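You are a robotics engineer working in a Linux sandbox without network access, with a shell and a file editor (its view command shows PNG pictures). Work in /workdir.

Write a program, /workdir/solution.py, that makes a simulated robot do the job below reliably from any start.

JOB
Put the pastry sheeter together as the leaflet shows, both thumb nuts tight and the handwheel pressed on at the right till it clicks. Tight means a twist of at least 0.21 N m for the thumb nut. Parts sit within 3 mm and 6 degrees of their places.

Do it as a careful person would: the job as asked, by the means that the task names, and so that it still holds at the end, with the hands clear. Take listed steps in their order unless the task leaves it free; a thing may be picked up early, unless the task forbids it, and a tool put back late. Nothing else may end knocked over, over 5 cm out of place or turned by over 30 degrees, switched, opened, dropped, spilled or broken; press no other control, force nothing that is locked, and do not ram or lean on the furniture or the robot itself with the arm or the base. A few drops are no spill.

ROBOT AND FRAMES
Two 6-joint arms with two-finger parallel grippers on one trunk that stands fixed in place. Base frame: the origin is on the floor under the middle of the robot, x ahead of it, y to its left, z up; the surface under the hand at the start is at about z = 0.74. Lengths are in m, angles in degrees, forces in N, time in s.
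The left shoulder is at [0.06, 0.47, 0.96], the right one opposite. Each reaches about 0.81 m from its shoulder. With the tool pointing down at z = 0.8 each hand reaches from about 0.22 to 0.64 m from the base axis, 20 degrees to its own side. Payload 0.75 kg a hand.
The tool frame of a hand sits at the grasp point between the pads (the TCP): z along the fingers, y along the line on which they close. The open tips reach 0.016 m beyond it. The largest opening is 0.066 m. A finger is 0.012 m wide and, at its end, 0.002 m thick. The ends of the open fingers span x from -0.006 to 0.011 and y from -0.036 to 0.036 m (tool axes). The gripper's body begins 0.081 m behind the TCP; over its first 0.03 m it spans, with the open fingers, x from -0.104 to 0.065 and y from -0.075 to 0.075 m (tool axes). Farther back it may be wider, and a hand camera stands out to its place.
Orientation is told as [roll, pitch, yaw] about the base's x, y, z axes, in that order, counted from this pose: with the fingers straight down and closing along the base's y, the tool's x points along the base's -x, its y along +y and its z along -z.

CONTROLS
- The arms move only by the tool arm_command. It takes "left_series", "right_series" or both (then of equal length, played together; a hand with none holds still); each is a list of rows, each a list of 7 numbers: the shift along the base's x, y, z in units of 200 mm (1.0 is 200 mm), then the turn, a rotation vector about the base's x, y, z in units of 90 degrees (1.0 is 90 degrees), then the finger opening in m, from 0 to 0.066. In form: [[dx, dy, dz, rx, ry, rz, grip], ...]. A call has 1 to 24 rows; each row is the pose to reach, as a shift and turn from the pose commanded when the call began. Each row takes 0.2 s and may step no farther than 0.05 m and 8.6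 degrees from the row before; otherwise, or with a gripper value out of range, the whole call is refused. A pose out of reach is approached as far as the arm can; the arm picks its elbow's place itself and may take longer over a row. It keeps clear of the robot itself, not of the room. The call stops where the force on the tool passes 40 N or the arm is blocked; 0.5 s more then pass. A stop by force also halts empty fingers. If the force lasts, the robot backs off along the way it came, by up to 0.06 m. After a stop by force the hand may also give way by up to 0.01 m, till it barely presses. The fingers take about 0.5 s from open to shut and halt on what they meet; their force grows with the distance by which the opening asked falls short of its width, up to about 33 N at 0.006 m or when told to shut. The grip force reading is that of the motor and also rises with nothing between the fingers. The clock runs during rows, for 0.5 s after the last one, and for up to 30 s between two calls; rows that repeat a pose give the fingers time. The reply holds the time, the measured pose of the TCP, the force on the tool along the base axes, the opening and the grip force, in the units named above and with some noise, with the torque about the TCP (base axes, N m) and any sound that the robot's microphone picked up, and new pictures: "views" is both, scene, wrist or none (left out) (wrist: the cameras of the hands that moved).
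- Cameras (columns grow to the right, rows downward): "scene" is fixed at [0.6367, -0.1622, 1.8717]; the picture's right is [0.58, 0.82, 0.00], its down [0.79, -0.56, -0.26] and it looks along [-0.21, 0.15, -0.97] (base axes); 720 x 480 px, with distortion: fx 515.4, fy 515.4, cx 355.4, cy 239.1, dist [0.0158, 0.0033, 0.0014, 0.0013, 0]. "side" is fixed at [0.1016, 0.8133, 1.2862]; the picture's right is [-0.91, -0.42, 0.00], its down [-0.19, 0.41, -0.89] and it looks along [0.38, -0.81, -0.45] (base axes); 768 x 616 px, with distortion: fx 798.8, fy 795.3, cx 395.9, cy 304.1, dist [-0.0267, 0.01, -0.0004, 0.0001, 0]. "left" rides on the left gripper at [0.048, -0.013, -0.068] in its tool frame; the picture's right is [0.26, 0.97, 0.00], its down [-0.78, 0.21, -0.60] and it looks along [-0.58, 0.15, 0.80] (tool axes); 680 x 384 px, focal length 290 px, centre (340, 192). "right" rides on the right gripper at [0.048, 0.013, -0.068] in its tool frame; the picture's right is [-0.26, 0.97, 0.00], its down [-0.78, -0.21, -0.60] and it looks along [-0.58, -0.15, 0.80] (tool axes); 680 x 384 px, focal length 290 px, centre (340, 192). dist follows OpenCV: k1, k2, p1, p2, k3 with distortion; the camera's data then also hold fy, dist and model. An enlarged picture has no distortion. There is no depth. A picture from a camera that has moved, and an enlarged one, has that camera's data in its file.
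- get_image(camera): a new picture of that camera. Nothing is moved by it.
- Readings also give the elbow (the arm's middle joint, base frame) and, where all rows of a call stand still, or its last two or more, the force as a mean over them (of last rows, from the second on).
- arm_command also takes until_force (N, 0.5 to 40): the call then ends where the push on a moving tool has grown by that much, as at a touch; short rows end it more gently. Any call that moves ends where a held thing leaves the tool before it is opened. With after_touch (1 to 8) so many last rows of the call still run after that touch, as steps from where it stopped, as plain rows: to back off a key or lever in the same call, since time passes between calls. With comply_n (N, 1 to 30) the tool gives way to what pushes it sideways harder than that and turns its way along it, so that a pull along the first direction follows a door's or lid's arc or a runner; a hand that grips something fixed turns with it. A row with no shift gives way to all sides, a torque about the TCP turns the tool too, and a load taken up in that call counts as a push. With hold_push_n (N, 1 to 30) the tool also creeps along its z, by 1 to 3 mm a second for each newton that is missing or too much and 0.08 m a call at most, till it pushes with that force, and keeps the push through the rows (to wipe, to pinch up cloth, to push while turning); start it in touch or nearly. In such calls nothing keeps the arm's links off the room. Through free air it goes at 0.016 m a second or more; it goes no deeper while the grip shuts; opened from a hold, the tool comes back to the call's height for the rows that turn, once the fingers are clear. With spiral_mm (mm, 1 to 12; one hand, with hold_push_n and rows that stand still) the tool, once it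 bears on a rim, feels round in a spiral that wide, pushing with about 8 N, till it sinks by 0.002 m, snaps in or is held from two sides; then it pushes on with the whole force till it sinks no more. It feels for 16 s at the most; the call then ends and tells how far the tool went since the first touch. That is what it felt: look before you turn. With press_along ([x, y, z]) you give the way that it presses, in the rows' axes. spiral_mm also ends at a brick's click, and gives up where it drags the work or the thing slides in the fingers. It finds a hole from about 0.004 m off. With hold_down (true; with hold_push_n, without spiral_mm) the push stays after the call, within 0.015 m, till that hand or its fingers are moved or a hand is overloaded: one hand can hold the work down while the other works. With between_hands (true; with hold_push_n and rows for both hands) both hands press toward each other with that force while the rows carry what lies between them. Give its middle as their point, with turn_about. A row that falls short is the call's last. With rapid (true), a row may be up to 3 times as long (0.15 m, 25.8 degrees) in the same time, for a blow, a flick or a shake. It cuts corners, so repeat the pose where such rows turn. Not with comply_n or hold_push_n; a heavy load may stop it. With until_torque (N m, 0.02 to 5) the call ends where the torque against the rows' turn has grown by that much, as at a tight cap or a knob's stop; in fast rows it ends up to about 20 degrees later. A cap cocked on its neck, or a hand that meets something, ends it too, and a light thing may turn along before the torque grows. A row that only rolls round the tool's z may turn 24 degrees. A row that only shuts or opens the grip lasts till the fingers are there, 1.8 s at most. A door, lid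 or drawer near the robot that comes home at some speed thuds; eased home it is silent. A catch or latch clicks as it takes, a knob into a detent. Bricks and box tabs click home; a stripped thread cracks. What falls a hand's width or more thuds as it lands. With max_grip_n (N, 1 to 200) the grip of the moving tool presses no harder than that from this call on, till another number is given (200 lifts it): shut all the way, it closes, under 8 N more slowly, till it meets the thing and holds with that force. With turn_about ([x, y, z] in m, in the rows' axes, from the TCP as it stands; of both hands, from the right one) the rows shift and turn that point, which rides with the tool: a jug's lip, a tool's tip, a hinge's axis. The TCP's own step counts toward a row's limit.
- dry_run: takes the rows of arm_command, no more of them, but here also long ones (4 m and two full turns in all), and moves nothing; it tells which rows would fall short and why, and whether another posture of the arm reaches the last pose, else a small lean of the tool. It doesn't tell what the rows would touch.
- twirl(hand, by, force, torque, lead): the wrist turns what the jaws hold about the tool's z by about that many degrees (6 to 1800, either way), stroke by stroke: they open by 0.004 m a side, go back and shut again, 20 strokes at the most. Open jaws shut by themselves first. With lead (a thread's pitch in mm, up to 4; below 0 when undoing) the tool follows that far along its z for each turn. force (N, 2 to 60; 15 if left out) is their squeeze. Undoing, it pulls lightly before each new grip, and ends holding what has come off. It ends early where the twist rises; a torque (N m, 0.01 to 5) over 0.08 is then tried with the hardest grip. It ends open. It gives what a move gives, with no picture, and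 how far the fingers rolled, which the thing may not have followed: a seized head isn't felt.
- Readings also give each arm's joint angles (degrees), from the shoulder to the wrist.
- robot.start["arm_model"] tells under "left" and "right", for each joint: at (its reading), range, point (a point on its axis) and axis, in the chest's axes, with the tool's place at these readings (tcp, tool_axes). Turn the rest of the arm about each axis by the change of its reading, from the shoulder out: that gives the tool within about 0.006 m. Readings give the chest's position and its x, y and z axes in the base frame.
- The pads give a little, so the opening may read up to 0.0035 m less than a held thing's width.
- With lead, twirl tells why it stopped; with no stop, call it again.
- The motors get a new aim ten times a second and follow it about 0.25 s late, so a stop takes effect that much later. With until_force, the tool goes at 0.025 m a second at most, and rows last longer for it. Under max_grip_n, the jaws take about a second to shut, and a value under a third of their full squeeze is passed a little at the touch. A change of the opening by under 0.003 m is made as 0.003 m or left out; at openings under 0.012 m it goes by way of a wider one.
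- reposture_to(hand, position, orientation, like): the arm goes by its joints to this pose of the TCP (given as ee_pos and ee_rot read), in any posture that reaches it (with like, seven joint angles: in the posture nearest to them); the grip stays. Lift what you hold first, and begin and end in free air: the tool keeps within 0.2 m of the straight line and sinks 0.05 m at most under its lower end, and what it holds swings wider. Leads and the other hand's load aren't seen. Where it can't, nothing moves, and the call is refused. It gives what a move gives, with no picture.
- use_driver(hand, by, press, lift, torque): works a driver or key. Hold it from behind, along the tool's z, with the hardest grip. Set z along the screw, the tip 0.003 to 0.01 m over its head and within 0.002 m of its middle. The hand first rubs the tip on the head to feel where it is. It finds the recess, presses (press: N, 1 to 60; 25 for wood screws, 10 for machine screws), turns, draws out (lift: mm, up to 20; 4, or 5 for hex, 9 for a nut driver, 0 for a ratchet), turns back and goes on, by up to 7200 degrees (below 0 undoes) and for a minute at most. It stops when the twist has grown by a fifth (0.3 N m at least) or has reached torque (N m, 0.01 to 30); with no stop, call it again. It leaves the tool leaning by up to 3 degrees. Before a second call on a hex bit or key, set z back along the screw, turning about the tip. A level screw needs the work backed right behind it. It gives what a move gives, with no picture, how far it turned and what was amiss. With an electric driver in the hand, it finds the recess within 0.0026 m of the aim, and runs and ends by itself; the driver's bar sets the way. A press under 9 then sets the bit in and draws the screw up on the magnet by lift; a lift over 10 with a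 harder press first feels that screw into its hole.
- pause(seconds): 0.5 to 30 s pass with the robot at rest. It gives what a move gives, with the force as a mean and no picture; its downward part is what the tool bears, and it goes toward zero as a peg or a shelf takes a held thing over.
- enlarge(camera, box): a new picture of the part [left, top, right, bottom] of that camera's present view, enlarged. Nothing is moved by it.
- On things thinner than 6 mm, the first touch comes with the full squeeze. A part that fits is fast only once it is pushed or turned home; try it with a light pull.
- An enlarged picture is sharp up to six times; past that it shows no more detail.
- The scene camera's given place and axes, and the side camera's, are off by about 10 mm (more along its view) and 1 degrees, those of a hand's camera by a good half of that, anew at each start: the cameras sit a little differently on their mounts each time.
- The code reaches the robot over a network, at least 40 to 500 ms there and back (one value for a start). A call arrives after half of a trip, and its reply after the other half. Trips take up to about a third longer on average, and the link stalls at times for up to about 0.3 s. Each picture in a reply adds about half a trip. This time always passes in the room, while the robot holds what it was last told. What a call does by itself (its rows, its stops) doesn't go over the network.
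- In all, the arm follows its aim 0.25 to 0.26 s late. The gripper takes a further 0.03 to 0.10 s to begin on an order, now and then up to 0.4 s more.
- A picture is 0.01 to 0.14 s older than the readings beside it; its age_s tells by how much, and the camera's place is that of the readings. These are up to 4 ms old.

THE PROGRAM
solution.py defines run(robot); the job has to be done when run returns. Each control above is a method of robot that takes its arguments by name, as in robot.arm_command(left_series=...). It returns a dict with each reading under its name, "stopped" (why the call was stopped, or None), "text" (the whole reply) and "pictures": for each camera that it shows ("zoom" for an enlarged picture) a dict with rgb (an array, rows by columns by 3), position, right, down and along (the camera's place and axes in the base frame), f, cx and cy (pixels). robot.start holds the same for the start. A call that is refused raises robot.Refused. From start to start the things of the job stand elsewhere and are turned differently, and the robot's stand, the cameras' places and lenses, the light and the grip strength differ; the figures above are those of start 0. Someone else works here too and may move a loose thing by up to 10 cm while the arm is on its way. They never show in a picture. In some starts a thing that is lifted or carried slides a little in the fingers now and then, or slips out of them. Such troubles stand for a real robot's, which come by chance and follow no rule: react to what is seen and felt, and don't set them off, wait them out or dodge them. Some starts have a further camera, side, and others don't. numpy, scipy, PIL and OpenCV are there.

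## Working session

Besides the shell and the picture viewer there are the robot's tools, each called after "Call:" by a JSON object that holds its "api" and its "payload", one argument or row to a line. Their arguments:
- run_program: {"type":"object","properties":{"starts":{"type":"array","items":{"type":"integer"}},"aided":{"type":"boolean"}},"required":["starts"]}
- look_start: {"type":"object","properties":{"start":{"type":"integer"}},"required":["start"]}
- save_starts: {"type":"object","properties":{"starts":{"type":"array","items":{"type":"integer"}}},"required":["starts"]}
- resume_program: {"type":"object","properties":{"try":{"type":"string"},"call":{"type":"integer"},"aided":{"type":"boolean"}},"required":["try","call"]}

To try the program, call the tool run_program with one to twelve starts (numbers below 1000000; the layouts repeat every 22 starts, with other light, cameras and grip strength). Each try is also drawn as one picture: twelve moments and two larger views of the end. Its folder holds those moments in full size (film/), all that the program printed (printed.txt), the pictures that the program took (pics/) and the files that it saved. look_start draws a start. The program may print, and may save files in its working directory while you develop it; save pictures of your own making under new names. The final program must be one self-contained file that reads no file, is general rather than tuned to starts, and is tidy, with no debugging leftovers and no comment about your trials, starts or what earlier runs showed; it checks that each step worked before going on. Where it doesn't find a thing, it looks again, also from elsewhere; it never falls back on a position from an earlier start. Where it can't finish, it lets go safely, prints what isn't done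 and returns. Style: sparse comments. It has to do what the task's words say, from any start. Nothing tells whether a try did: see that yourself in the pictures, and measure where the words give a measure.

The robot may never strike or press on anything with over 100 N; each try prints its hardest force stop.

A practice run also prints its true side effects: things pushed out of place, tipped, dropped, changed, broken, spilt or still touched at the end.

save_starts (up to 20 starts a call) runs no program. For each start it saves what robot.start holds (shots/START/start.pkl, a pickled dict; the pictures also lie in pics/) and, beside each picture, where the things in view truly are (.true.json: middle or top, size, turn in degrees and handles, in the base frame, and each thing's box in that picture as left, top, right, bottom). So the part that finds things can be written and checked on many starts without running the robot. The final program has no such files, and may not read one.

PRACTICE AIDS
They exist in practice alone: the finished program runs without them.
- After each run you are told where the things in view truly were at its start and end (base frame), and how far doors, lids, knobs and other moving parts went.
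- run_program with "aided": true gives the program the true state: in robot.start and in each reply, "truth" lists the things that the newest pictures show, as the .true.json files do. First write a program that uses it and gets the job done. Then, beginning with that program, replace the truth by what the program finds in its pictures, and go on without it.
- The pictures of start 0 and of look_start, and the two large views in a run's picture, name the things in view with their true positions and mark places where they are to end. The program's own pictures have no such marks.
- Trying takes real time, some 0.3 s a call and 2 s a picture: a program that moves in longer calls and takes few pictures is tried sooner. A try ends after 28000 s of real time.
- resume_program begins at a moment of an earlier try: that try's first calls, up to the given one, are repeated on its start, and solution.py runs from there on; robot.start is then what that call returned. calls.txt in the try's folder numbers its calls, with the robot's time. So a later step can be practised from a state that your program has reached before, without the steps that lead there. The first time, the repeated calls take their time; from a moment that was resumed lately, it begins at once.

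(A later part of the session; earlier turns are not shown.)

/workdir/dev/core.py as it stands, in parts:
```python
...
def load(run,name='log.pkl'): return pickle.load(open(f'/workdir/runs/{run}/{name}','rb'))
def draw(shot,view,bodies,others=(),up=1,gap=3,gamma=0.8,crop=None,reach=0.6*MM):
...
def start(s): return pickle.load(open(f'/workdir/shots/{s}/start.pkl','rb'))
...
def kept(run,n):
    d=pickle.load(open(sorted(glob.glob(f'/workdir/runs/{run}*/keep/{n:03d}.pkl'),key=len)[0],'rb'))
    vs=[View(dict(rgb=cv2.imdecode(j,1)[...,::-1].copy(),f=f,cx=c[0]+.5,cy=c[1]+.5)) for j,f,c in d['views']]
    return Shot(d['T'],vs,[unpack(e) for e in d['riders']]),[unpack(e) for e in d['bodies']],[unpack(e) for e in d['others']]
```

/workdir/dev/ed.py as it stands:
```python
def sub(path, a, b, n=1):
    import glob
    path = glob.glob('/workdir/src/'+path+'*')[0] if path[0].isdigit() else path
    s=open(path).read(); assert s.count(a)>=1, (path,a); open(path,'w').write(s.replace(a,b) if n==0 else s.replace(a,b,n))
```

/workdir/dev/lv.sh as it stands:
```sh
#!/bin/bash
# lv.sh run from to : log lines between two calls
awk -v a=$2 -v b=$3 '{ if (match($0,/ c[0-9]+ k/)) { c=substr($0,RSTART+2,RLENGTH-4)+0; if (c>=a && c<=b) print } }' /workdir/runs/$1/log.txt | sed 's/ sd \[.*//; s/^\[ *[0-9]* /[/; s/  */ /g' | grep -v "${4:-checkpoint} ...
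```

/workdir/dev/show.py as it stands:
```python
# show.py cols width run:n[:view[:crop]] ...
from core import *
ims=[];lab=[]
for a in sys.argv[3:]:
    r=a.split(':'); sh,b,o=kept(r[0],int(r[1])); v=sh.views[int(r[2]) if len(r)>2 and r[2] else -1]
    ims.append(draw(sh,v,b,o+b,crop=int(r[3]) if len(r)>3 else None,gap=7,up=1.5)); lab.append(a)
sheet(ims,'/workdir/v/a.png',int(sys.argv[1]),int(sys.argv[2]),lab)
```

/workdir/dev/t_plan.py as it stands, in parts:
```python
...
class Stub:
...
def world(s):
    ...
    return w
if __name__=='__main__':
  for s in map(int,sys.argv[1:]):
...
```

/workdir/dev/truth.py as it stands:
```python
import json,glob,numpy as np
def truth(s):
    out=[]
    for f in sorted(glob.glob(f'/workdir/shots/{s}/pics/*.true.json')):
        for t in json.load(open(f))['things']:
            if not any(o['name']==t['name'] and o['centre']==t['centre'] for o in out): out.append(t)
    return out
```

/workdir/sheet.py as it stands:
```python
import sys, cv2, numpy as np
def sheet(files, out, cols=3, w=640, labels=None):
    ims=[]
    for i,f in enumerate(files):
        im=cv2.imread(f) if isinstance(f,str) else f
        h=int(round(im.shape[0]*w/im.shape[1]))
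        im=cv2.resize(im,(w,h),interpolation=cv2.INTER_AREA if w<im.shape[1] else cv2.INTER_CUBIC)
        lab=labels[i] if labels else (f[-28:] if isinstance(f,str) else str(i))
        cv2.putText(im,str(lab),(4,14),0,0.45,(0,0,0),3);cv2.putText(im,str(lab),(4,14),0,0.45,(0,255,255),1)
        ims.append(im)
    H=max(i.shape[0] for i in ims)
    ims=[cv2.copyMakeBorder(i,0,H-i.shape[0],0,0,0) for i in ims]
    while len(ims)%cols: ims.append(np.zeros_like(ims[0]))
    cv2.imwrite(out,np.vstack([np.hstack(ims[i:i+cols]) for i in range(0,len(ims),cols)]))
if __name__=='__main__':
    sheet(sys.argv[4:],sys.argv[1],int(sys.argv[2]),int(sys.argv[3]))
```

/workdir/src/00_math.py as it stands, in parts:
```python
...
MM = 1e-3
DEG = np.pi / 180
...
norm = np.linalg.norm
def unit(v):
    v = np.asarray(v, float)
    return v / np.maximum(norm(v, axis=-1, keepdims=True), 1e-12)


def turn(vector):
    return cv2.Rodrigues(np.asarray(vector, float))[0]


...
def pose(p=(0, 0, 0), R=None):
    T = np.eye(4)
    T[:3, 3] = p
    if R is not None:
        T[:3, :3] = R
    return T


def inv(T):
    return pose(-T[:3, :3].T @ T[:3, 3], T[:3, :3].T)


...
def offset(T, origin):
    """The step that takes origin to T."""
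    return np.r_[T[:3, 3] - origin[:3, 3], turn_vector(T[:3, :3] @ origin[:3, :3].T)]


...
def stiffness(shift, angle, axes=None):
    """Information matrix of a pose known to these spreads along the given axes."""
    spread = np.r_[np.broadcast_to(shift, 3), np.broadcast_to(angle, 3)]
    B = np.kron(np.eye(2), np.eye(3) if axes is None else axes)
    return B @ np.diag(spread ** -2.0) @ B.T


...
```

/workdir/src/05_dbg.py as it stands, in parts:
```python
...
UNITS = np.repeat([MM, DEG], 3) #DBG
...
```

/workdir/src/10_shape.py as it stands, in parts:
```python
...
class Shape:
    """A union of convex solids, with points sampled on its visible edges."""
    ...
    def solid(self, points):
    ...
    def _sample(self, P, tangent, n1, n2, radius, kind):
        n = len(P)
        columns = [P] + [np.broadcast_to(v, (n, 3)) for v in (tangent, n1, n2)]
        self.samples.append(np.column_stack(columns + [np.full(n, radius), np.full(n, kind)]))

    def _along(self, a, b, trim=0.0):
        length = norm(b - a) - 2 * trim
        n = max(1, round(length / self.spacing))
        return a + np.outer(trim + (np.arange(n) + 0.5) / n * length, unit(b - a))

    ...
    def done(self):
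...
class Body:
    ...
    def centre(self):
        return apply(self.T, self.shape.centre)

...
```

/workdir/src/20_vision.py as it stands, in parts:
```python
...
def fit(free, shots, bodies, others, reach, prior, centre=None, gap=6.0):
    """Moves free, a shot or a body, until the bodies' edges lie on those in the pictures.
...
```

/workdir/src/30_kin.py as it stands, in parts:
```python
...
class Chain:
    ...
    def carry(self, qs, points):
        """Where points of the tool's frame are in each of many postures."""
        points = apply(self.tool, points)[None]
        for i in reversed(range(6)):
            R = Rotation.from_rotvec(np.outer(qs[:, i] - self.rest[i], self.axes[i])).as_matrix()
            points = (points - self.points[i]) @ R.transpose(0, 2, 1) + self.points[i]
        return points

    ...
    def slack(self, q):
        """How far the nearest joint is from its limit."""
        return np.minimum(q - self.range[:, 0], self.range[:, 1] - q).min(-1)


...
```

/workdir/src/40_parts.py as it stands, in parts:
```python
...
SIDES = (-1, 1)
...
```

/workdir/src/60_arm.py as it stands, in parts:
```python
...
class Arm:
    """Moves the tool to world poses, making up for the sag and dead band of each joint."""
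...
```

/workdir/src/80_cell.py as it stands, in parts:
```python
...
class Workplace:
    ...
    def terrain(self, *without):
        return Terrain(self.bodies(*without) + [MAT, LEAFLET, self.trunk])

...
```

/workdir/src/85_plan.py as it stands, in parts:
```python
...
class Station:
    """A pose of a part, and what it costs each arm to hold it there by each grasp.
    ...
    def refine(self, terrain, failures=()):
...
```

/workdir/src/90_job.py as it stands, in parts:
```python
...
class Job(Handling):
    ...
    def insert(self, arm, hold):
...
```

```bash
cd /workdir; cat dev/ed.py; python3 - <<'E'
import sys; sys.path.insert(0,'dev')
from ed import sub
sub('60','''    def postures(self, poses):
        """Readings for many tool poses, and the cost of working in each; inf where it can't."""
        q, bend = self.chain.postures(inv(self.fix @ self.model.base) @ poses)
        q = q - self.model.bias
        strain = np.array([(55 - bend / DEG) / 20, (30 - q[:, 4] / DEG) / 12, (np.abs(q[:, 3]) / DEG - 70) / 30,
                           (20 - self.chain.slack(q) / DEG) / 10, (bend / DEG - 115) / 10])
''','''    def burden(self, qs, weight):
        """The torque on the shoulder in each posture, with that weight in the hand."""
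        qs = np.atleast_2d(qs) + self.model.bias
        wrist, tool = np.moveaxis(self.chain.carry(qs, np.outer((-0.2, 0), Z)) - self.chain.points[1], 1, 0)[..., :2]
        return (2.65 * np.sin(qs[:, 1] + 11 * DEG) + 9.6 * norm(wrist, axis=1)
                + (2.9 + weight) * (tool * unit(wrist)).sum(1))

    def postures(self, poses, weight=0.0):
        """Readings for many tool poses, and the cost of working in each; inf where it can't."""
        q, bend = self.chain.postures(inv(self.fix @ self.model.base) @ poses)
        q = q - self.model.bias
        strain = np.array([(55 - bend / DEG) / 20, (30 - q[:, 4] / DEG) / 12, (np.abs(q[:, 3]) / DEG - 70) / 30,
                           (20 - self.chain.slack(q) / DEG) / 10, (bend / DEG - 115) / 10,
                           (self.burden(q, weight) - self.EASY_LIFT) / 0.4])
''')
sub('60','''    PARKED = np''','''    EASY_LIFT = 10.5
    PARKED = np''')
E
cat > dev/t_b.py <<'E'
from t_plan import *
for s in map(int,sys.argv[1:]):
    w=world(s); out=[]
    for seat in w.seats:
        loose=[p for p in w.parts if p.kind is seat.kind and not p.seat]; part=max(loose,key=lambda p:p.centre[1]); k=part.kind
        if k.weight>3:
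            ter=w.terrain(part); txt=k.name[:5]
            for st in (Station(part.T,k.twins,k.grasps,w.arms).refine(ter),Station(seat.T,seat.turns,k.grasps,w.arms,seat).refine(ter)):
                txt+=' |'
                for i,a in enumerate(w.arms):
                    ok=st.strain[i]<30
                    if ok.any():
                        b=a.burden(a.postures(st.tools[ok])[0],k.weight); txt+=f' {a.side[0]}{b.min():.1f}/{np.degrees(np.arccos(-st.tools[ok][b.argmin()][2,2])):.0f}'
            out.append(txt)
        part.T=seat.T; part.seat=seat
    print(s,'   '.join(out),flush=True)
E
cd dev; export OMP_NUM_THREADS=1; python3 - <<'E'
from t_plan import *
a=Arm(Stub(start(0)),'left',np.eye(4))
print(a.burden(np.radians([[40.5,55.5,54.1,-21.3,68.9,-43.7],[25.5,47.3,63.4,14.3,64.7,99.7]]),4.8))
E
(python3 t_b.py 0 1 2 3 4 5 6 7 8 9 10 > o1.txt & python3 t_b.py 11 12 13 14 15 16 17 18 19 20 21 > o2.txt; wait); cat o1.txt o2.txt
```

```text
def sub(path, a, b, n=1):
    import glob
    path = glob.glob('/workdir/src/'+path+'*')[0] if path[0].isdigit() else path
    s=open(path).read(); assert s.count(a)>=1, (path,a); open(path,'w').write(s.replace(a,b) if n==0 else s.replace(a,b,n))
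[12.25 11.76]
0 steel | l10.2/33 | l12.0/47 r11.5/47   woode | l10.4/47 | l10.6/47 r9.8/52   bridg | l9.0/15 | l11.5/60 r10.0/60
1 steel | l9.7/33 | l11.9/47 r13.2/47   woode | l9.9/47 | l10.5/47 r11.5/52   bridg | l8.5/30 | l11.2/60 r12.3/60
2 steel | l9.7/41 | l12.5/47 r11.7/47   woode | l10.0/52 | l11.0/60 r10.3/41   bridg | l8.3/30 | l11.6/60 r10.7/60
3 steel | l10.6/41 | l13.6/47 r10.0/47   woode | l10.8/52 | l11.8/52 r8.9/47   bridg | l9.2/45 | r9.1/60
4 steel | l8.5/47 r13.3/52 | r9.1/47   woode | l8.6/47 | l11.8/52 r7.8/47   bridg | l6.9/45 r11.6/45 | l11.7/60 r8.9/60
5 steel | l7.6/52 | l11.5/47 r11.3/47   woode | l8.0/45 | l9.7/52 r10.0/60   bridg | l6.2/30 | l10.0/60 r10.6/60
6 steel | l7.5/41 | l11.3/47 r11.1/47   woode | l8.1/45 | l9.6/52 r9.7/41   bridg | l6.2/30 | l9.9/60 r10.1/60
7 steel | l8.0/52 | l11.9/47 r10.2/47   woode | l8.4/45 | l10.1/52 r8.9/41   bridg | l6.5/45 | l10.4/60 r9.4/60
8 steel | l9.7/33 | l12.4/47 r12.1/47   woode | l10.0/45 | l10.9/60 r10.7/41   bridg | l8.4/30 | l11.5/60 r11.1/60
9 steel | l8.7/41 | l11.9/47 r12.2/47   woode | l9.1/52 | l10.4/41 r10.8/60   bridg | l7.4/30 | l10.8/60 r11.3/60
10 steel | l7.2/41 | l10.5/47 r12.3/47   woode | l7.9/45 | l8.8/52 r10.8/60   bridg | l6.0/30 | l9.3/60 r11.3/60
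11 steel | l9.4/41 | l12.3/47 r11.6/47   woode | l9.7/45 | l10.8/60 r10.2/41   bridg | l8.0/30 | l11.3/60 r10.6/60
12 steel | l8.7/47 r13.1/52 | r9.2/45   woode | l8.7/52 | l12.1/52 r8.0/47   bridg | l7.0/60 r11.5/45 | l11.9/60 r9.0/60
13 steel | l7.7/41 | l10.7/47 r11.8/47   woode | l8.2/52 | l9.3/41 r10.1/52   bridg | l6.5/30 | l9.6/60 r10.5/60
14 steel | l12.3/41 r13.6/52 | r8.7/47   woode | l12.2/47 | r7.5/47   bridg | l10.6/60 r12.0/45 | r8.0/60
15 steel | l8.5/41 | l12.8/47 r10.3/47   woode | l9.0/45 | l10.9/52 r9.1/47   bridg | l7.1/45 | l11.2/60 r9.7/60
16 steel | l6.2/52 | l10.0/47 r11.7/47   woode | l6.8/41 | l8.3/52 r10.3/41   bridg | l4.8/30 | l8.5/60 r10.7/60
17 steel | l9.7/33 | l12.0/47 r11.2/47   woode | l10.0/47 | l10.6/47 r9.4/52   bridg | l8.5/30 | l11.3/60 r9.7/60
18 steel | l11.1/33 | l12.7/47 r12.2/47   woode | l11.2/47 | l11.2/52 r10.4/52   bridg | l9.9/30 | r10.8/60
19 steel | l10.6/41 | l13.7/47 r11.3/47   woode | l10.7/52 | l12.0/52 r10.0/60   bridg | l9.1/45 | r10.6/60
20 steel | l11.9/41 | r9.5/47   woode | l11.9/47 | l12.7/52 r8.3/47   bridg | l10.4/45 | r8.5/60
21 steel | l10.6/41 | r10.4/47   woode | l10.7/52 | l12.3/52 r9.2/47   bridg | l9.1/45 | r9.9/60
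```

```bash
cd /workdir; ls shots/20 shots/20/pics; python3 sheet.py v/a.png 2 720 shots/14/pics/*scene.png shots/20/pics/*scene.png shots/21/pics/*scene.png shots/18/pics/*scene.png
```

```text
shots/20:
pics
start.pkl

shots/20/pics:
000_left.json
000_left.png
000_left.true.json
000_right.json
000_right.png
000_right.true.json
000_scene.json
000_scene.png
000_scene.true.json
000_side.json
000_side.png
000_side.true.json
```

View /workdir/v/a.png

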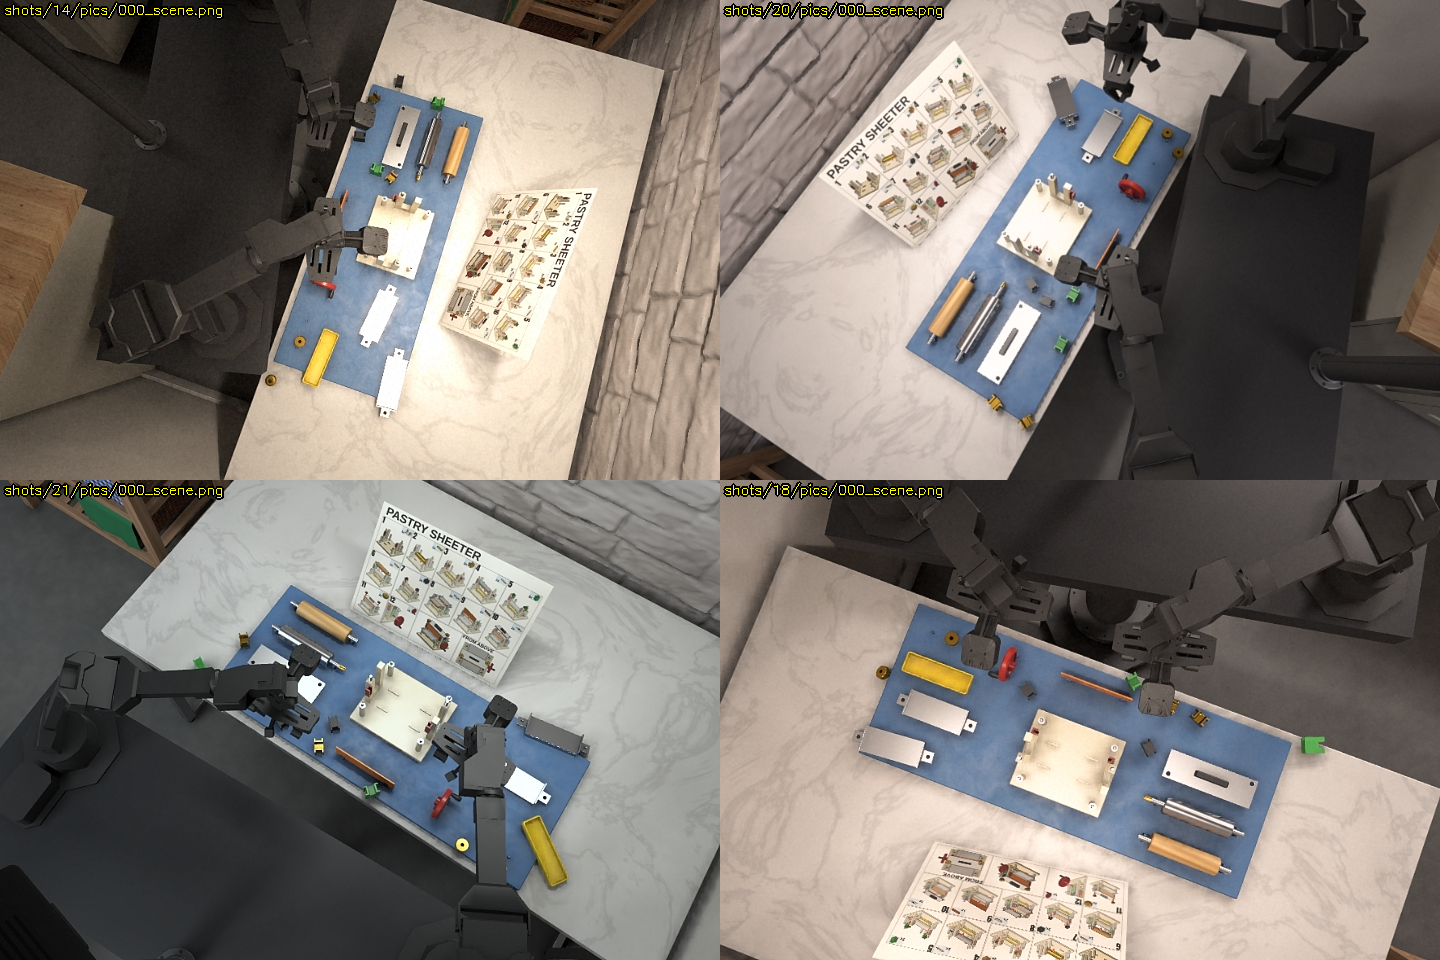

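```bash
cd /workdir; echo 31; dev/lv.sh 028_start31 69 113 'checkpoint\|sight\|examine\|confirm' 150; echo 23; dev/lv.sh 028_start23 69 150 'checkpoint\|sight\|examine\|confirm\|above' 130; echo 43;  dev/lv.sh 028_start43 69 130 'checkpoint\|sight\|examine\|confirm\|above' 130
```

```text
31
[c71 k31] recheck flour pan 0.72 0.72 n 498 p=[ -82.4 -331.5 -4.4] r=[-1.3 1. 0.8] by [-2.41 -1.9 -4.53]
[c73 k32] at grasp [-0.48 0.42 0.77 0.28 -0.09 0.11]
[c74 k32] shut 1.8 of 2.6 force 33.1 [ 1.21 0.02 0.99 0.29 -0.28 0.06]
[c76 k32] feel 0.90 n 252 scale 1 [ 0.46 -0.7 -1.58 -0.91 1.44 -0.85]
[c76 k33] plan flour pan: right g221 w3 cost 21.0 via 1 tilt [14] open 9 rel 0 p=[-125. 30. 0.] r=[0. 0. 0.]
[c79 k33] feel 0.90 n 252 scale 0.4 [ 0. 0.32 -0.45 -0.76 -0.23 -0.38]
[c82 k34] set down [ 0.85 -0.06 -0.87 0.23 -0.27 0.02]
[c85 k34] == flour pan
[c85 k34] plan flour pan: left g214 w3 cost 12.8 via 0 tilt [15, 20] open 16 rel 0 
[c90 k34] recheck flour pan 0.75 0.75 n 277 p=[-124.2 30.6 -1.4] r=[-0.1 3. -0.4] by [ 0.24 0.57 -1.39]
[c90 k35] plan flour pan: left g196 w3 cost 20.1 via 1 tilt [3, 0] open 16 rel 0 p=[-185. 260. 0.] r=[ 0. 0. 180.]
[c92 k35] recheck flour pan 0.80 0.80 n 410 p=[-124.9 31.7 -2.7] r=[ 0.1 2.8 -0.6] by [-0.69 1.1 -1.36]
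[c94 k36] at grasp [ 0.88 -0.1 1.76 0.09 -0.32 -0.26]
[c95 k36] shut 1.8 of 2.6 force 32.6 [ 0.59 0.33 0.65 0.09 -0.21 -0.28]
[c97 k36] feel 0.85 n 235 scale 1 [-0.29 0.33 -2.36 1.69 -0.43 0.5 ]
[c97 k37] plan flour pan: left g221 w3 cost 17.4 via 1 tilt [2] open 16 rel 0 p=[-185. 260. 0.] r=[ 0. 0. 180.]
[c100 k37] feel 0.90 n 234 scale 0.4 [ 0.11 0.1 0.13 -0.93 0.08 -0.28]
[c103 k38] set down [ 0.4 -0.41 -1.81 -0.02 -0.03 -0.08]
[c106 k38] == flour pan
[c106 k38] plan flour pan: left g69 w45 cost 10.1 via 0 tilt [15, 20] open 58 rel 0 
[c108 k38] recheck flour pan 0.86 0.86 n 451 p=[-184.9 262. -1.4] r=[ -0.6 -0.4 -179.8] by [-0.29 2.49 -1.38]
[c109 k39] at grasp [-0.38 0.5 0.81 -0.05 -0.07 0.01]
[c110 k39] shut 43.7 of 44.8 force 32.3 [-0.88 -1.17 0.7 -0.16 -0.08 0.01]
[c112 k39] feel 0.78 n 620 scale 1 [-1.72 0.55 0.65 -0.28 -0.13 -0.01]
[c112 k40] plan flour pan: left g221 w45 cost 9.2 via 0 tilt [20] open 58 rel 0 
[c112 k40] TROUBLE out of reach for the left arm
[c112 k40] == flour pan
[c113 k40] feel 0.78 n 620 scale 0.4 [-0.05 0. 0.01 -0.01 0.02 0.01]
[c113 k41] plan flour pan: left g221 w45 cost 9.2 via 0 tilt [20] open 58 rel 0 
[c113 k41] TROUBLE out of reach for the left arm
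[c113 k41] == flour pan
23
[c70 k31] == flour pan
[c70 k31] plan flour pan: right g206 w3 cost 26.8 via 1 tilt [45, 45] open 16 rel 0 p=[-170. 145. 0.] r=[ 0. 0. 150.]
[c73 k31] recheck flour pan 0.92 0.92 n 387 p=[ -80.3 -329.1 -3. ] r=[-0.2 -0.8 0. ] by [-0.72 0.64 -2.66]
[c73 k32] plan flour pan: right g206 w3 cost 30.6 via 1 tilt [45, 45] open 16 rel 0 p=[-170. 145. 0.] r=[ 0. 0. 150.]
[c76 k32] recheck flour pan 0.92 0.92 n 388 p=[ -80.1 -329.5 -3.2] r=[-0.2 -1.3 -0. ] by [ 0.12 -0.37 -0.2 ]
[c76 k33] plan flour pan: right g111 w45 cost 31.9 via 2 tilt [1, 0] open 58 rel 0 p=[-130. -85. 0.] r=[0. 0. 0.]
[c78 k33] recheck flour pan 0.86 0.86 n 394 p=[ -80.1 -330.5 -3. ] r=[ 0.1 -1.2 0.2] by [ 0.02 -1.01 0.23]
[c79 k34] at grasp [-0.34 0.18 0.62 -0.08 -0.14 0.23]
[c80 k34] shut 44.1 of 44.8 force 33.2 [-0.24 0.19 -0.38 -0.08 -0.14 0.23]
[c82 k34] feel 0.70 n 565 scale 1 [-0.21 0.06 -0.18 0.93 0.68 0.04]
[c82 k35] plan flour pan: right g221 w45 cost 30.3 via 2 tilt [1] open 58 rel 0 p=[-130. -85. 0.] r=[0. 0. 0.]
[c84 k35] feel 0.72 n 565 scale 0.4 [ 0.17 0. -0.04 0.01 -0.24 -0.13]
[c86 k36] set down [ 1.38 0.04 -2.09 0.03 -0.08 -0.3 ]
[c89 k36] == flour pan
[c89 k36] plan flour pan: left g210 w3 cost 23.5 via 1 tilt [15, 15] open 16 rel 0 p=[-185. 165. 0.] r=[0. 0. 0.]
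[c94 k36] recheck flour pan 0.80 0.80 n 310 p=[-127.3 -82.3 -1.8] r=[-0.4 2.1 -0.2] by [ 1.38 2.68 -1.82]
[c96 k37] at grasp [ 0.64 -0.66 0.53 -0.06 -0.18 0.19]
[c97 k37] shut 2.0 of 2.6 force 32.9 [ 0.65 -0.96 0.42 -0.07 -0.28 0.12]
[c99 k37] feel 0.88 n 243 scale 1 [ 0.01 -0.28 -1.07 1. -1.48 0.26]
[c99 k38] plan flour pan: left g221 w3 cost 22.0 via 1 tilt [17] open 16 rel 0 p=[-185. 165. 0.] r=[0. 0. 0.]
[c101 k38] feel 0.88 n 242 scale 0.4 [ 0.24 0.07 0.22 -1.37 0.52 -0.93]
[c103 k39] set down [ 0.89 -1.12 -1.53 -0.27 -0.2 0.18]
[c106 k39] == flour pan
[c106 k39] plan flour pan: left g146 w45 cost 13.7 via 0 tilt [30, 33] open 58 rel 0 
[c108 k39] recheck flour pan 0.81 0.81 n 463 p=[-183.1 162.7 -1.1] r=[ 0.1 -0.5 0.7] by [ 0.73 -1.03 -1.07]
[c109 k40] at grasp [-0.76 0.02 -0.26 -0.18 0.08 -0.17]
[c110 k40] shut 44.1 of 44.8 force 33.0 [-0.86 0.33 -0.67 -0.18 -0.01 -0.22]
[c113 k40] feel 0.64 n 612 scale 1 [-0.57 -0.42 0.32 -0.64 -0.04 -0.11]
[c113 k41] plan flour pan: left g221 w45 cost 12.2 via 0 tilt [32] open 58 rel 0 
[c117 k41] feel 0.64 n 613 scale 0.4 [-0.06 0.1 0.4 -0.28 -0.09 0.05]
[c118 k43] adrift [-0.1 1.91 -1.38 -0.05 0.87 0.12]
[c119 k43] peck [ 0.17 0.36 111.43 -0.05 0.12 0.17]
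[c121 k43] feel 0.64 n 618 scale 0.4 [ 0.02 -0.01 -0.03 0.05 0.02 -0.05]
[c125 k44] feel 0.61 n 616 scale 0.4 [-0.13 -0.09 0.01 -0.04 0.01 -0.08]
[c127 k46] peck [ 0.55 -0.72 3.57 -0.08 -0.09 -0.23]
[c129 k46] feel 0.62 n 614 scale 0.4 [ 0.2 -0.12 -0.26 0.19 0.01 -0.14]
[c133 k47] peck [ 2.21 -1.2 1.97 -0.33 -0.52 -0.21]
[c135 k47] feel 0.63 n 608 scale 0.4 [-0.11 -0.05 0.05 -0.11 0.04 -0.02]
[c136 k48] down 0 [ 1.74 -0.97 1.81 -0.51 -0.2 0.38]
[c137 k48] down 5 [ 2.74 -0.78 0.79 -0.54 -0.74 0.27]
[c142 k49] inspect flour pan 0.74 n 635 [ 2.21 0.57 4.1 0.48 -4.52 0.65]
[c146 k51] inspect flour pan 0.72 n 1587 [ 3.33 0.27 2.74 0.09 -8.12 0.64]
[c149 k53] inspect flour pan 0.67 n 2269 [ 3.34 0.3 2.74 0.04 -8.06 0.6 ]
[c149 k54] TROUBLE the flour pan does not sit right
[c149 k54] == flour pan
[c149 k54] TROUBLE no grasp takes the flour pan to its place
[c149 k54] == flour pan
[c149 k54] TROUBLE no grasp takes the flour pan to its place
[c149 k54] == flour pan
[c149 k54] TROUBLE no grasp takes the flour pan to its place
[c149 k54] == flour pan
[c149 k54] TROUBLE no grasp takes the flour pan to its place
43
[c70 k31] == flour pan
[c70 k31] plan flour pan: right g196 w3 cost 3.7 via 0 tilt [11, 7] open 16 rel 0 
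[c72 k31] recheck flour pan 0.91 0.91 n 234 p=[-107.2 -433.6 -2.8] r=[ 0.7 -14.2 146. ] by [-2.59 1.3 4.34]
[c73 k32] at grasp [-1.16 -0.06 1.14 -0.06 0.21 0.05]
[c74 k32] shut 1.9 of 2.6 force 33.3 [-0.87 0.2 0.76 0.1 0.1 0.04]
[c76 k32] feel 0.82 n 193 scale 1 [ 0.38 -0.45 0.25 3.12 0.53 -0.54]
[c76 k33] plan flour pan: right g221 w3 cost 1.8 via 0 tilt [10] open 16 rel 0 
[c79 k33] feel 0.86 n 191 scale 0.4 [-0.09 0.22 0.3 -2.25 -0.27 0.03]
[c85 k36] peck [ 0.46 0.2 113.89 0.25 -0.35 -0.19]
[c86 k36] feel 0.88 n 198 scale 0.4 [-1.07 0.41 0.15 -2.04 -4.89 -0.63]
[c89 k37] peck [ 1.09 0.17 116.3 0.17 -0.48 0.17]
[c90 k37] feel 0.90 n 189 scale 0.4 [-0.63 0.21 0.05 -1.37 -1.76 0.32]
[c91 k38] TROUBLE the flour pan has turned in the fingers
[c91 k38] == flour pan
[c92 k38] feel 0.91 n 188 scale 0.4 [-0.18 0.19 -0.1 -1.17 -0.62 -0.08]
[c92 k39] plan flour pan: right g221 w3 cost 2.9 via 0 tilt [8] open 16 rel 0 
[c95 k39] feel 0.91 n 188 scale 0.4 [ 0.04 0.13 0.07 -0.82 0.19 -0.08]
[c101 k42] peck [ 0.63 0.6 115.16 0.09 -0.14 0.17]
[c102 k42] feel 0.91 n 190 scale 0.4 [-0.28 -0.01 0.11 0.04 -0.97 0.02]
[c104 k43] feel 0.92 n 197 scale 1 [ -3.47 -0.03 -1.64 0.26 -16.2 -0.1 ]
[c105 k44] TROUBLE the flour pan has shifted in the fingers
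[c105 k44] == flour pan
[c107 k44] feel 0.92 n 196 scale 0.4 [-0.07 0.08 -0.31 -0.46 -0.48 0.01]
[c107 k45] plan flour pan: right g221 w3 cost 10.5 via 1 tilt [25] open 16 rel 0 p=[ 70. -370. 0.] r=[ 0. 0. 180.]
[c111 k45] feel 0.88 n 198 scale 0.4 [ 0.32 -0.07 -0.21 0.52 0.8 0.17]
[c113 k46] set down [-0.49 0.14 -1.49 0.15 -0.07 0.01]
[c116 k46] == flour pan
[c116 k46] plan flour pan: right g71 w45 cost 3.1 via 0 tilt [0, 7] open 58 rel 0 
[c118 k46] recheck flour pan 0.81 0.81 n 462 p=[ 69.7 -373.3 -1.7] r=[ -1.7 -0.3 179.9] by [ 0.02 -3.52 -1.72]
[c120 k47] at grasp [ 0.18 -0.26 0.98 -0.16 0.04 -0.08]
[c121 k47] shut 43.8 of 44.8 force 32.7 [ 2.14 -1.12 0.62 -0.06 -0.26 -0.08]
[c123 k47] feel 0.76 n 626 scale 1 [-1.78 0.02 0.12 -0.23 0.73 -0.17]
[c123 k48] plan flour pan: right g221 w45 cost 2.9 via 0 tilt [7] open 58 rel 0 
[c124 k48] adrift [-0.02 -0.85 1.18 -0.01 -0.66 0.09]
[c126 k48] feel 0.82 n 626 scale 0.4 [ 0.23 -0.15 0.16 0.83 -0.67 -0.14]
[c130 k51] adrift [ 0.06 -1.2 2.37 -0.45 -1.47 -0.03]
```

```bash
cd /workdir/dev; export OMP_NUM_THREADS=1; python3 show.py 2 700 028_start43:32:0 028_start43:34:0 028_start43:37:0 028_start23:48:0
```

```text
(no output)
```

View /workdir/v/a.png

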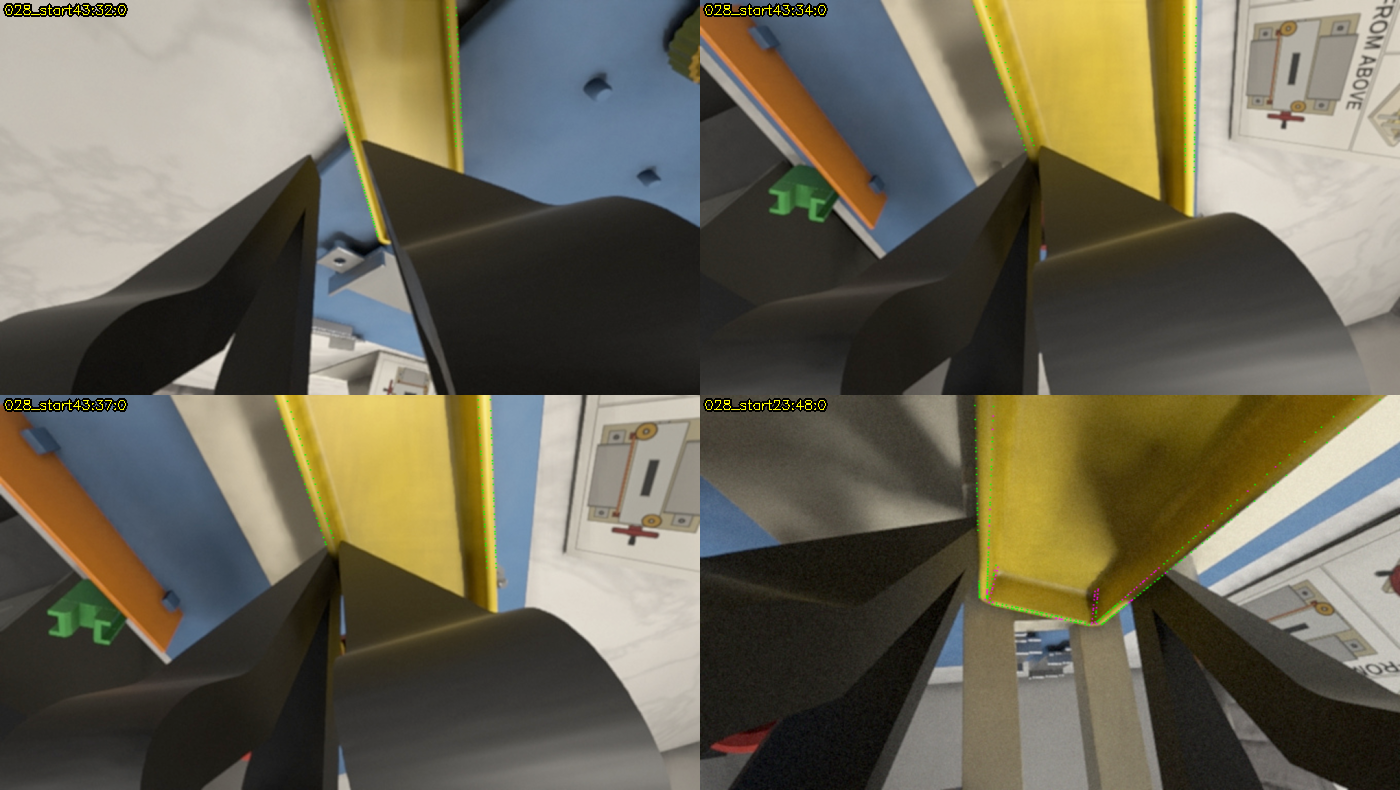

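```bash
cd /workdir; python3 - <<'E'
import sys; sys.path.insert(0,'dev')
from ed import sub
sub('10','''    def hull(self, points, bevel=0.0):
''','''    def edge(self, a, b, n1, n2, bevel=0.0):
        """A straight edge between faces with these normals."""
        a, b = np.array([a, b]) * MM
        if norm(b - a) > (2 * bevel + 0.5) * MM:
            self._sample(self._along(a, b, bevel * MM), unit(b - a), n1, n2, bevel * MM, 0)

    def hull(self, points, bevel=0.0):
''')
sub('10','''                    a, b = hull.points[np.delete(face, k)]
                    if norm(b - a) > (2 * bevel + 0.5) * MM:
                        self._sample(self._along(a, b, bevel * MM), unit(b - a),
                                     normals[i], normals[j], bevel * MM, 0)
''','''                    self.edge(*hull.points[np.delete(face, k)] / MM, normals[i], normals[j], bevel)
''')
sub('10','''        self.rank = np.arange(len(self.edges)) * 0.618034 % 1
''','''        self.rank = np.arange(len(self.edges)) * 0.618034 % 1
        # The few edges across a slender part tell as much as its long sides.
        size = np.ptp(self.vertices, axis=0)
        if size[1] > 3 * max(size[0], size[2]):
            self.rank *= np.where(np.abs(self.edges[:, 4]) > 0.9, 2, 0.6)
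''')
sub('10','''        e = self.edges[self.rank < share] if share < 1 else self.edges
''','''        e = self.edges[self.rank < min(share, 1)]
''')
E
cat > dev/t_pan.py <<'E'
from core import *
import os
def pan(W=22.4,L=74.8,H=16,t=2.6,f=2,r1=1.0,r2=2.5,r3=0.5,inner=1,floor=1):
    s=Shape()
    s.solid(list(itertools.product((-W+t,W-t),(-L+t,L-t),(0,f))))
    for out,half,along,reach in [(i*X,W,Y,L-2) for i in SIDES]+[(i*Y,L,X,W-2) for i in SIDES]:
        def line(inset,z): return [out*(half-inset)+j*reach*along+z*Z for j in SIDES]
        s.solid([p for inset in (0,t) for z in (0,H) for p in line(inset,z)])
        s.edge(*line(0,H),Z,out,r1); s.edge(*line(0,0),-Z,out,r2)
        if inner: s.edge(*line(t,H),Z,-out,r3)
        if floor: s.edge(*line(t,f),Z,-out)
    return s.done()
items=[]
for p in sorted(glob.glob('/workdir/runs/028*/keep/*.pkl')):
    if not 30<int(p[-7:-4])<52 or '37' in p.split('/')[3]: continue
    d=pickle.load(open(p,'rb'))
    if d['bodies'] and d['bodies'][0][0]=='flour pan' and d['tag'] in('recheck','inspect'):
        sh,b,o=kept(p.split('/')[3],int(p[-7:-4]))
        if b[0].T[2,2]>0.998: items.append((p.split('/')[3]+':'+p[-7:-4],sh,b[0],[x for x in o if x.name!='flour pan'],0.015 if d['tag']=='inspect' else 0))
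def rate(show=False,**k):
    s=pan(**k); tot=[]
    for name,sh,b,o,z in items:
        yaw=np.arctan2(b.T[1,0],b.T[0,0]); c=pose(np.r_[b.T[:2,3],z],turn(Z*yaw)); body=Body(s,c.copy())
        r=fit(body,[sh],[body],o,2*MM,stiffness([4*MM,4*MM,0.3*MM if not show else 2*MM],[.2*DEG if not show else DEG]*2+[3*DEG]),c,4)
        tot.append(r.score-0.01*(offset(r.T,c)[2]/MM)**2)
        if show: print(name,f'{r.score:.2f} {r.count}',offset(r.T,c)/UNITS)
    return np.mean(tot)
if __name__=='__main__':
    P=dict(W=22.4,L=74.8,H=16,t=2.6,f=2,r1=1.0,r2=2.5,r3=0.5); best=rate(**P); print(len(items),best,rate(inner=0),rate(floor=0))
    for step in (0.6,0.3,0.3):
        for k in P:
            for sg in (1,-1):
                n=0
                while P[k]+sg*step>=0:
                    r=rate(**{**P,k:P[k]+sg*step})
                    if r>best: best=r; P[k]+=sg*step; n+=1
                    else: break
                if n: break
        print(round(best,3),{k:round(v,2) for k,v in P.items()},flush=True)
    print(rate(**P,inner=0),rate(**P,floor=0)); rate(True,**P)
E
cd dev; export OMP_NUM_THREADS=1; time python3 t_pan.py
```

```text
24 0.6973143827955058 0.6666058047935739 0.804155867319011
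0.755 {'W': 22.4, 'L': 74.8, 'H': 14.8, 't': 2.6, 'f': 2, 'r1': 0.4, 'r2': 3.7, 'r3': 0.5}
0.765 {'W': 22.4, 'L': 75.1, 'H': 14.8, 't': 2.6, 'f': 2.3, 'r1': 0.4, 'r2': 3.7, 'r3': 0.2}
0.767 {'W': 22.4, 'L': 75.1, 'H': 14.8, 't': 2.6, 'f': 2.3, 'r1': 0.4, 'r2': 4.0, 'r3': 0.2}
0.7251100463593604 0.8419164021544857
028_start23:032 0.84 305 [-1.16  0.18 -0.2   0.21  4.51 -0.04]
028_start23:033 0.83 306 [-1.22  0.22 -0.33  0.24  4.27 -0.07]
028_start23:034 0.84 380 [ 0.17  0.41 -1.24  0.22 -1.75  0.11]
028_start23:037 0.68 251 [ 0.75 -0.74 -0.01 -0.06 -1.15 -0.29]
028_start23:040 0.71 375 [-0.34  0.16 -0.61  0.86  0.08 -0.28]
028_start25:032 0.88 416 [-0.25 -0.41  1.89 -0.62  1.13 -0.05]
028_start25:042 0.73 550 [ 0.22  0.11  1.28  0.56 -1.58  0.01]
028_start26:032 0.84 406 [-0.09 -0.35 -0.16 -0.44  1.01  0.04]
028_start26:044 0.78 542 [ 0.48  0.93  1.97  0.2  -2.45  0.09]
028_start28:033 0.89 272 [-0.25 -0.94  0.87 -1.16 -1.47  0.05]
028_start28:042 0.73 393 [-2.08 -3.92  2.64  0.11  3.45  0.04]
028_start28:044 0.80 618 [-0.34 -2.28  0.63  0.71 -1.98  0.94]
028_start31:032 0.77 341 [ 0.69  0.53 -1.66  0.49  0.75 -0.79]
028_start31:035 0.73 203 [ 0.35 -0.96  0.02  0.26  0.56 -0.39]
028_start31:036 0.80 306 [ 1.11 -1.39 -0.26 -0.17 -0.27  0.  ]
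028_start31:039 0.81 410 [-0.17  0.73  0.15 -0.54  1.09 -0.17]
028_start33:034 0.91 234 [ 0.08  0.08  0.38 -0.57  0.02 -0.12]
028_start33:043 0.79 383 [-1.5  -2.61  2.8  -0.11  2.8   0.03]
028_start38:032 0.86 547 [-0.25 -0.18  0.06 -0.36  0.74 -0.05]
028_start38:035 0.78 239 [-0.48  1.09  1.19 -0.28  0.32 -0.01]
028_start38:044 0.81 319 [-1.13  0.53  1.53  1.17 -1.24  1.12]
028_start38:046 0.83 648 [ 1.02 -0.04  0.39 -0.09 -0.19  0.17]
028_start38:048 0.84 728 [ 0.4   2.4   0.64 -0.09 -0.31  0.06]
028_start43:047 0.77 424 [-0.02 -0.16 -0.72 -0.08 -1.2   0.04]
real	0m34.569s
user	0m33.856s
sys	0m0.232s
```

```bash
cd /workdir/dev; export OMP_NUM_THREADS=1; python3 - <<'E'
from t_pan import *
print([t for t in truth(0) if t['name']=='flour pan'])
s=pan(floor=0); ims=[];lab=[]
for name,sh,b,o,z in items:
    if name[9:] in ('23:034','26:044','31:036','25:032'):
        yaw=np.arctan2(b.T[1,0],b.T[0,0]); c=pose(np.r_[b.T[:2,3],z],turn(Z*yaw)); body=Body(s,c.copy())
        r=fit(body,[sh],[body],o,2*MM,stiffness([4*MM,4*MM,0.1*MM],[.1*DEG]*2+[3*DEG]),c,4)
        ims.append(draw(sh,sh.views[-1],[body],o,up=2,gap=12,crop=25)); lab.append(f'{name} {r.score:.2f}')
sheet(ims,'/workdir/v/a.png',2,700,lab)
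E
```

```text
[{'name': 'flour pan', 'centre': [0.354, -0.331, 0.763], 'size': [0.15, 0.045, 0.016], 'yaw': -101.0, 'tilt': 0, 'foot_top_z': [0.755, 0.771]}]
```

View /workdir/v/a.png

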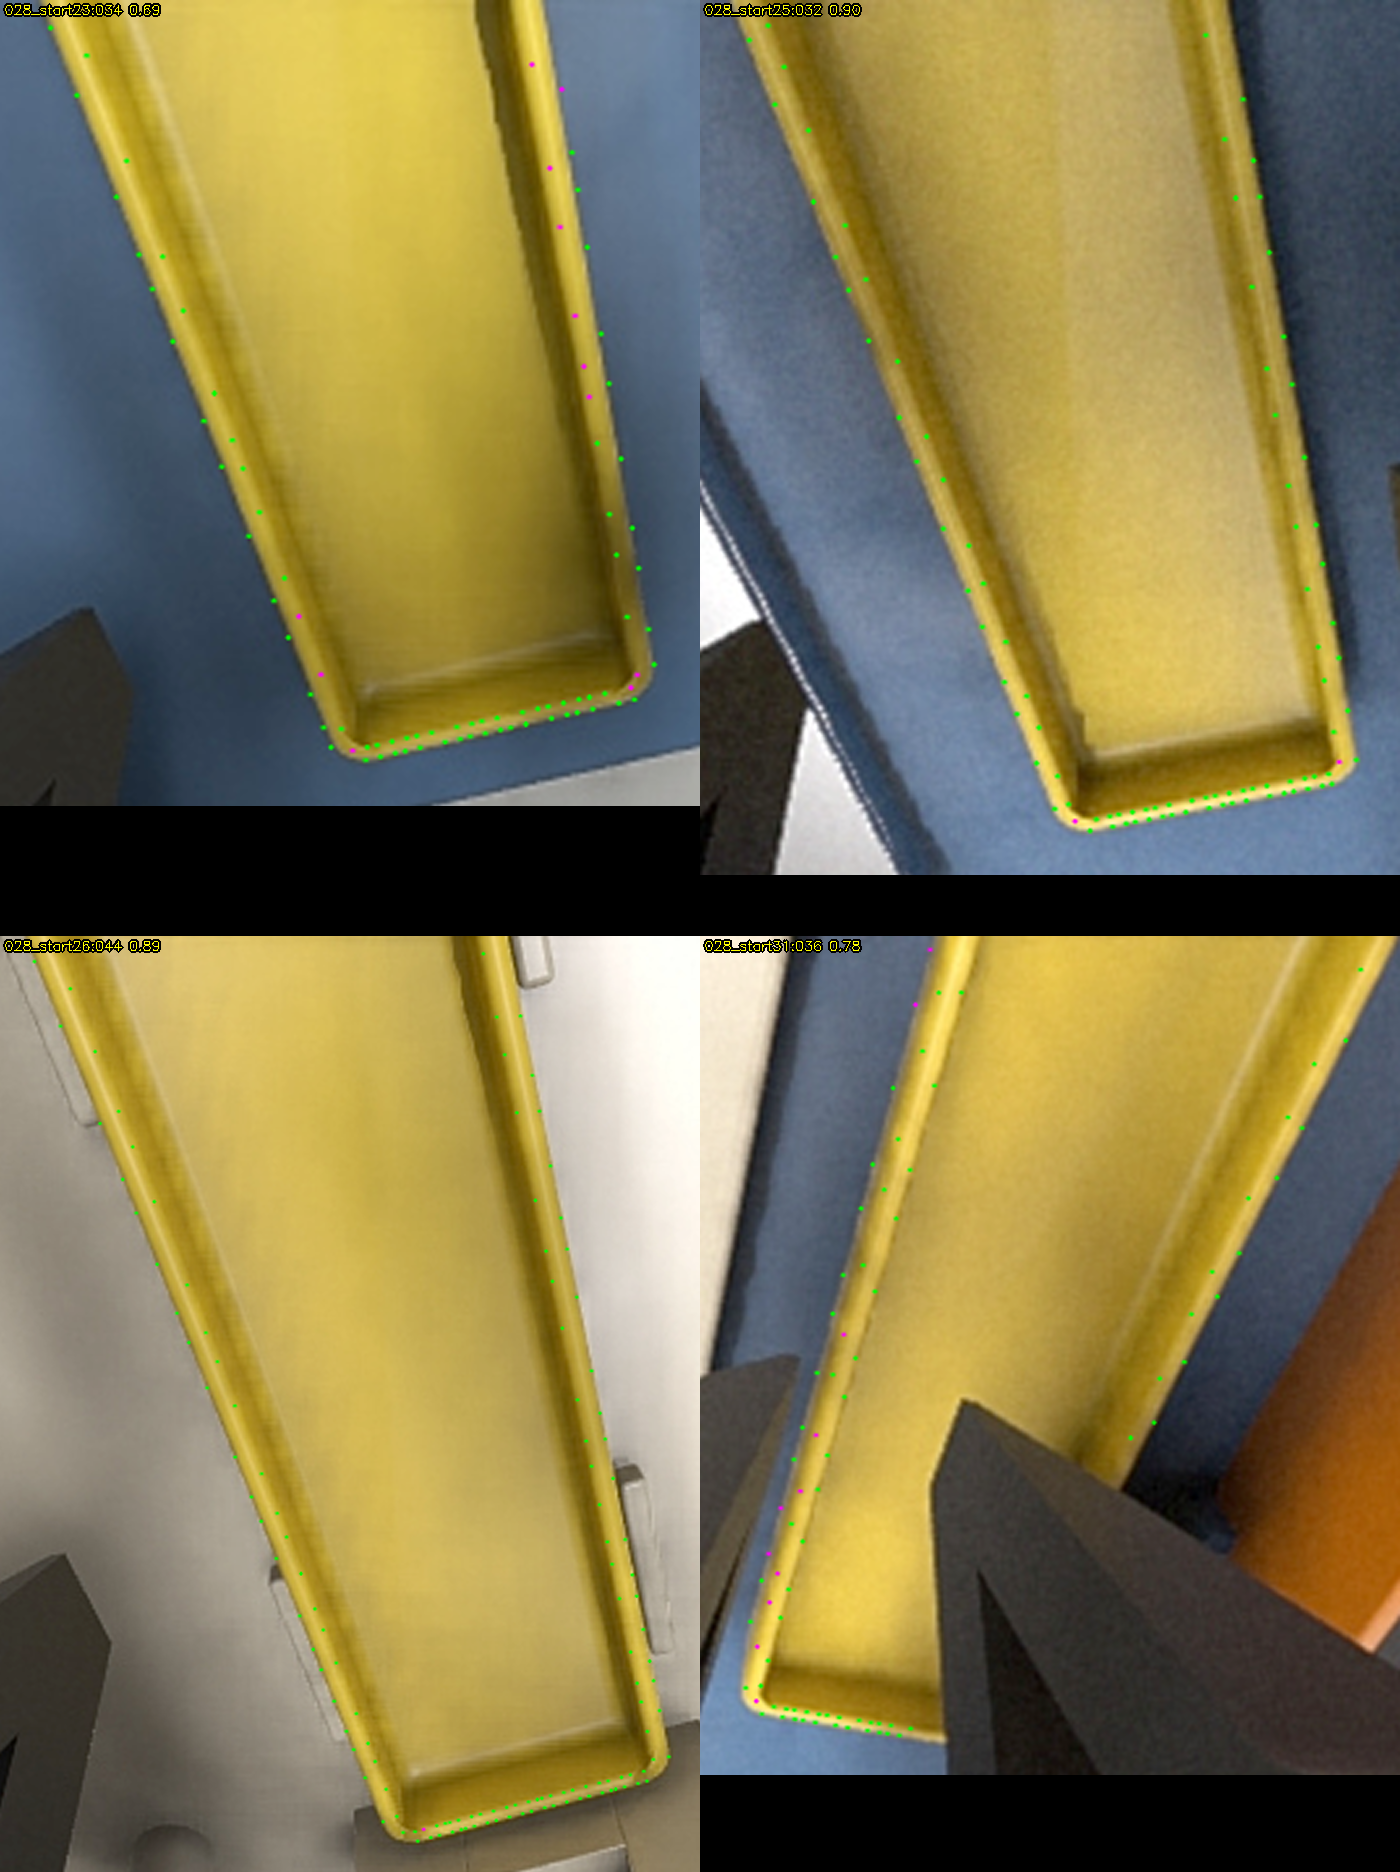

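```bash
cd /workdir/dev; export OMP_NUM_THREADS=1; sed -i 's/(i\*X,W,Y,L-2)/(i*X,W,Y,L-3)/; s/(i\*Y,L,X,W-2)/(i*Y,L,X,W-3)/' t_pan.py; python3 - <<'E'
from t_pan import *
P=dict(W=22.4,t=2.6,r1=1.0,r2=2.5,r3=0.5); F=dict(floor=0,H=15.9,L=74.9); best=rate(**P,**F); print(best)
for step in (0.4,0.2,0.2):
    for k in P:
        for sg in (1,-1):
            n=0
            while P[k]+sg*step>=0:
                r=rate(**{**P,k:P[k]+sg*step},**F)
                if r>best: best=r; P[k]+=sg*step; n+=1
                else: break
            if n: break
    print(round(best,3),{k:round(v,2) for k,v in P.items()},flush=True)
print(rate(W=22.3,t=2.4,r1=1.1,r2=3,r3=1,**F))
E
```

```text
0.817740942946854
0.854 {'W': 22.4, 't': 3.0, 'r1': 1.0, 'r2': 2.9, 'r3': 1.3}
0.857 {'W': 22.2, 't': 3.0, 'r1': 0.8, 'r2': 2.5, 'r3': 1.3}
0.857 {'W': 22.2, 't': 3.0, 'r1': 0.8, 'r2': 2.5, 'r3': 1.3}
0.7507180938328961
```

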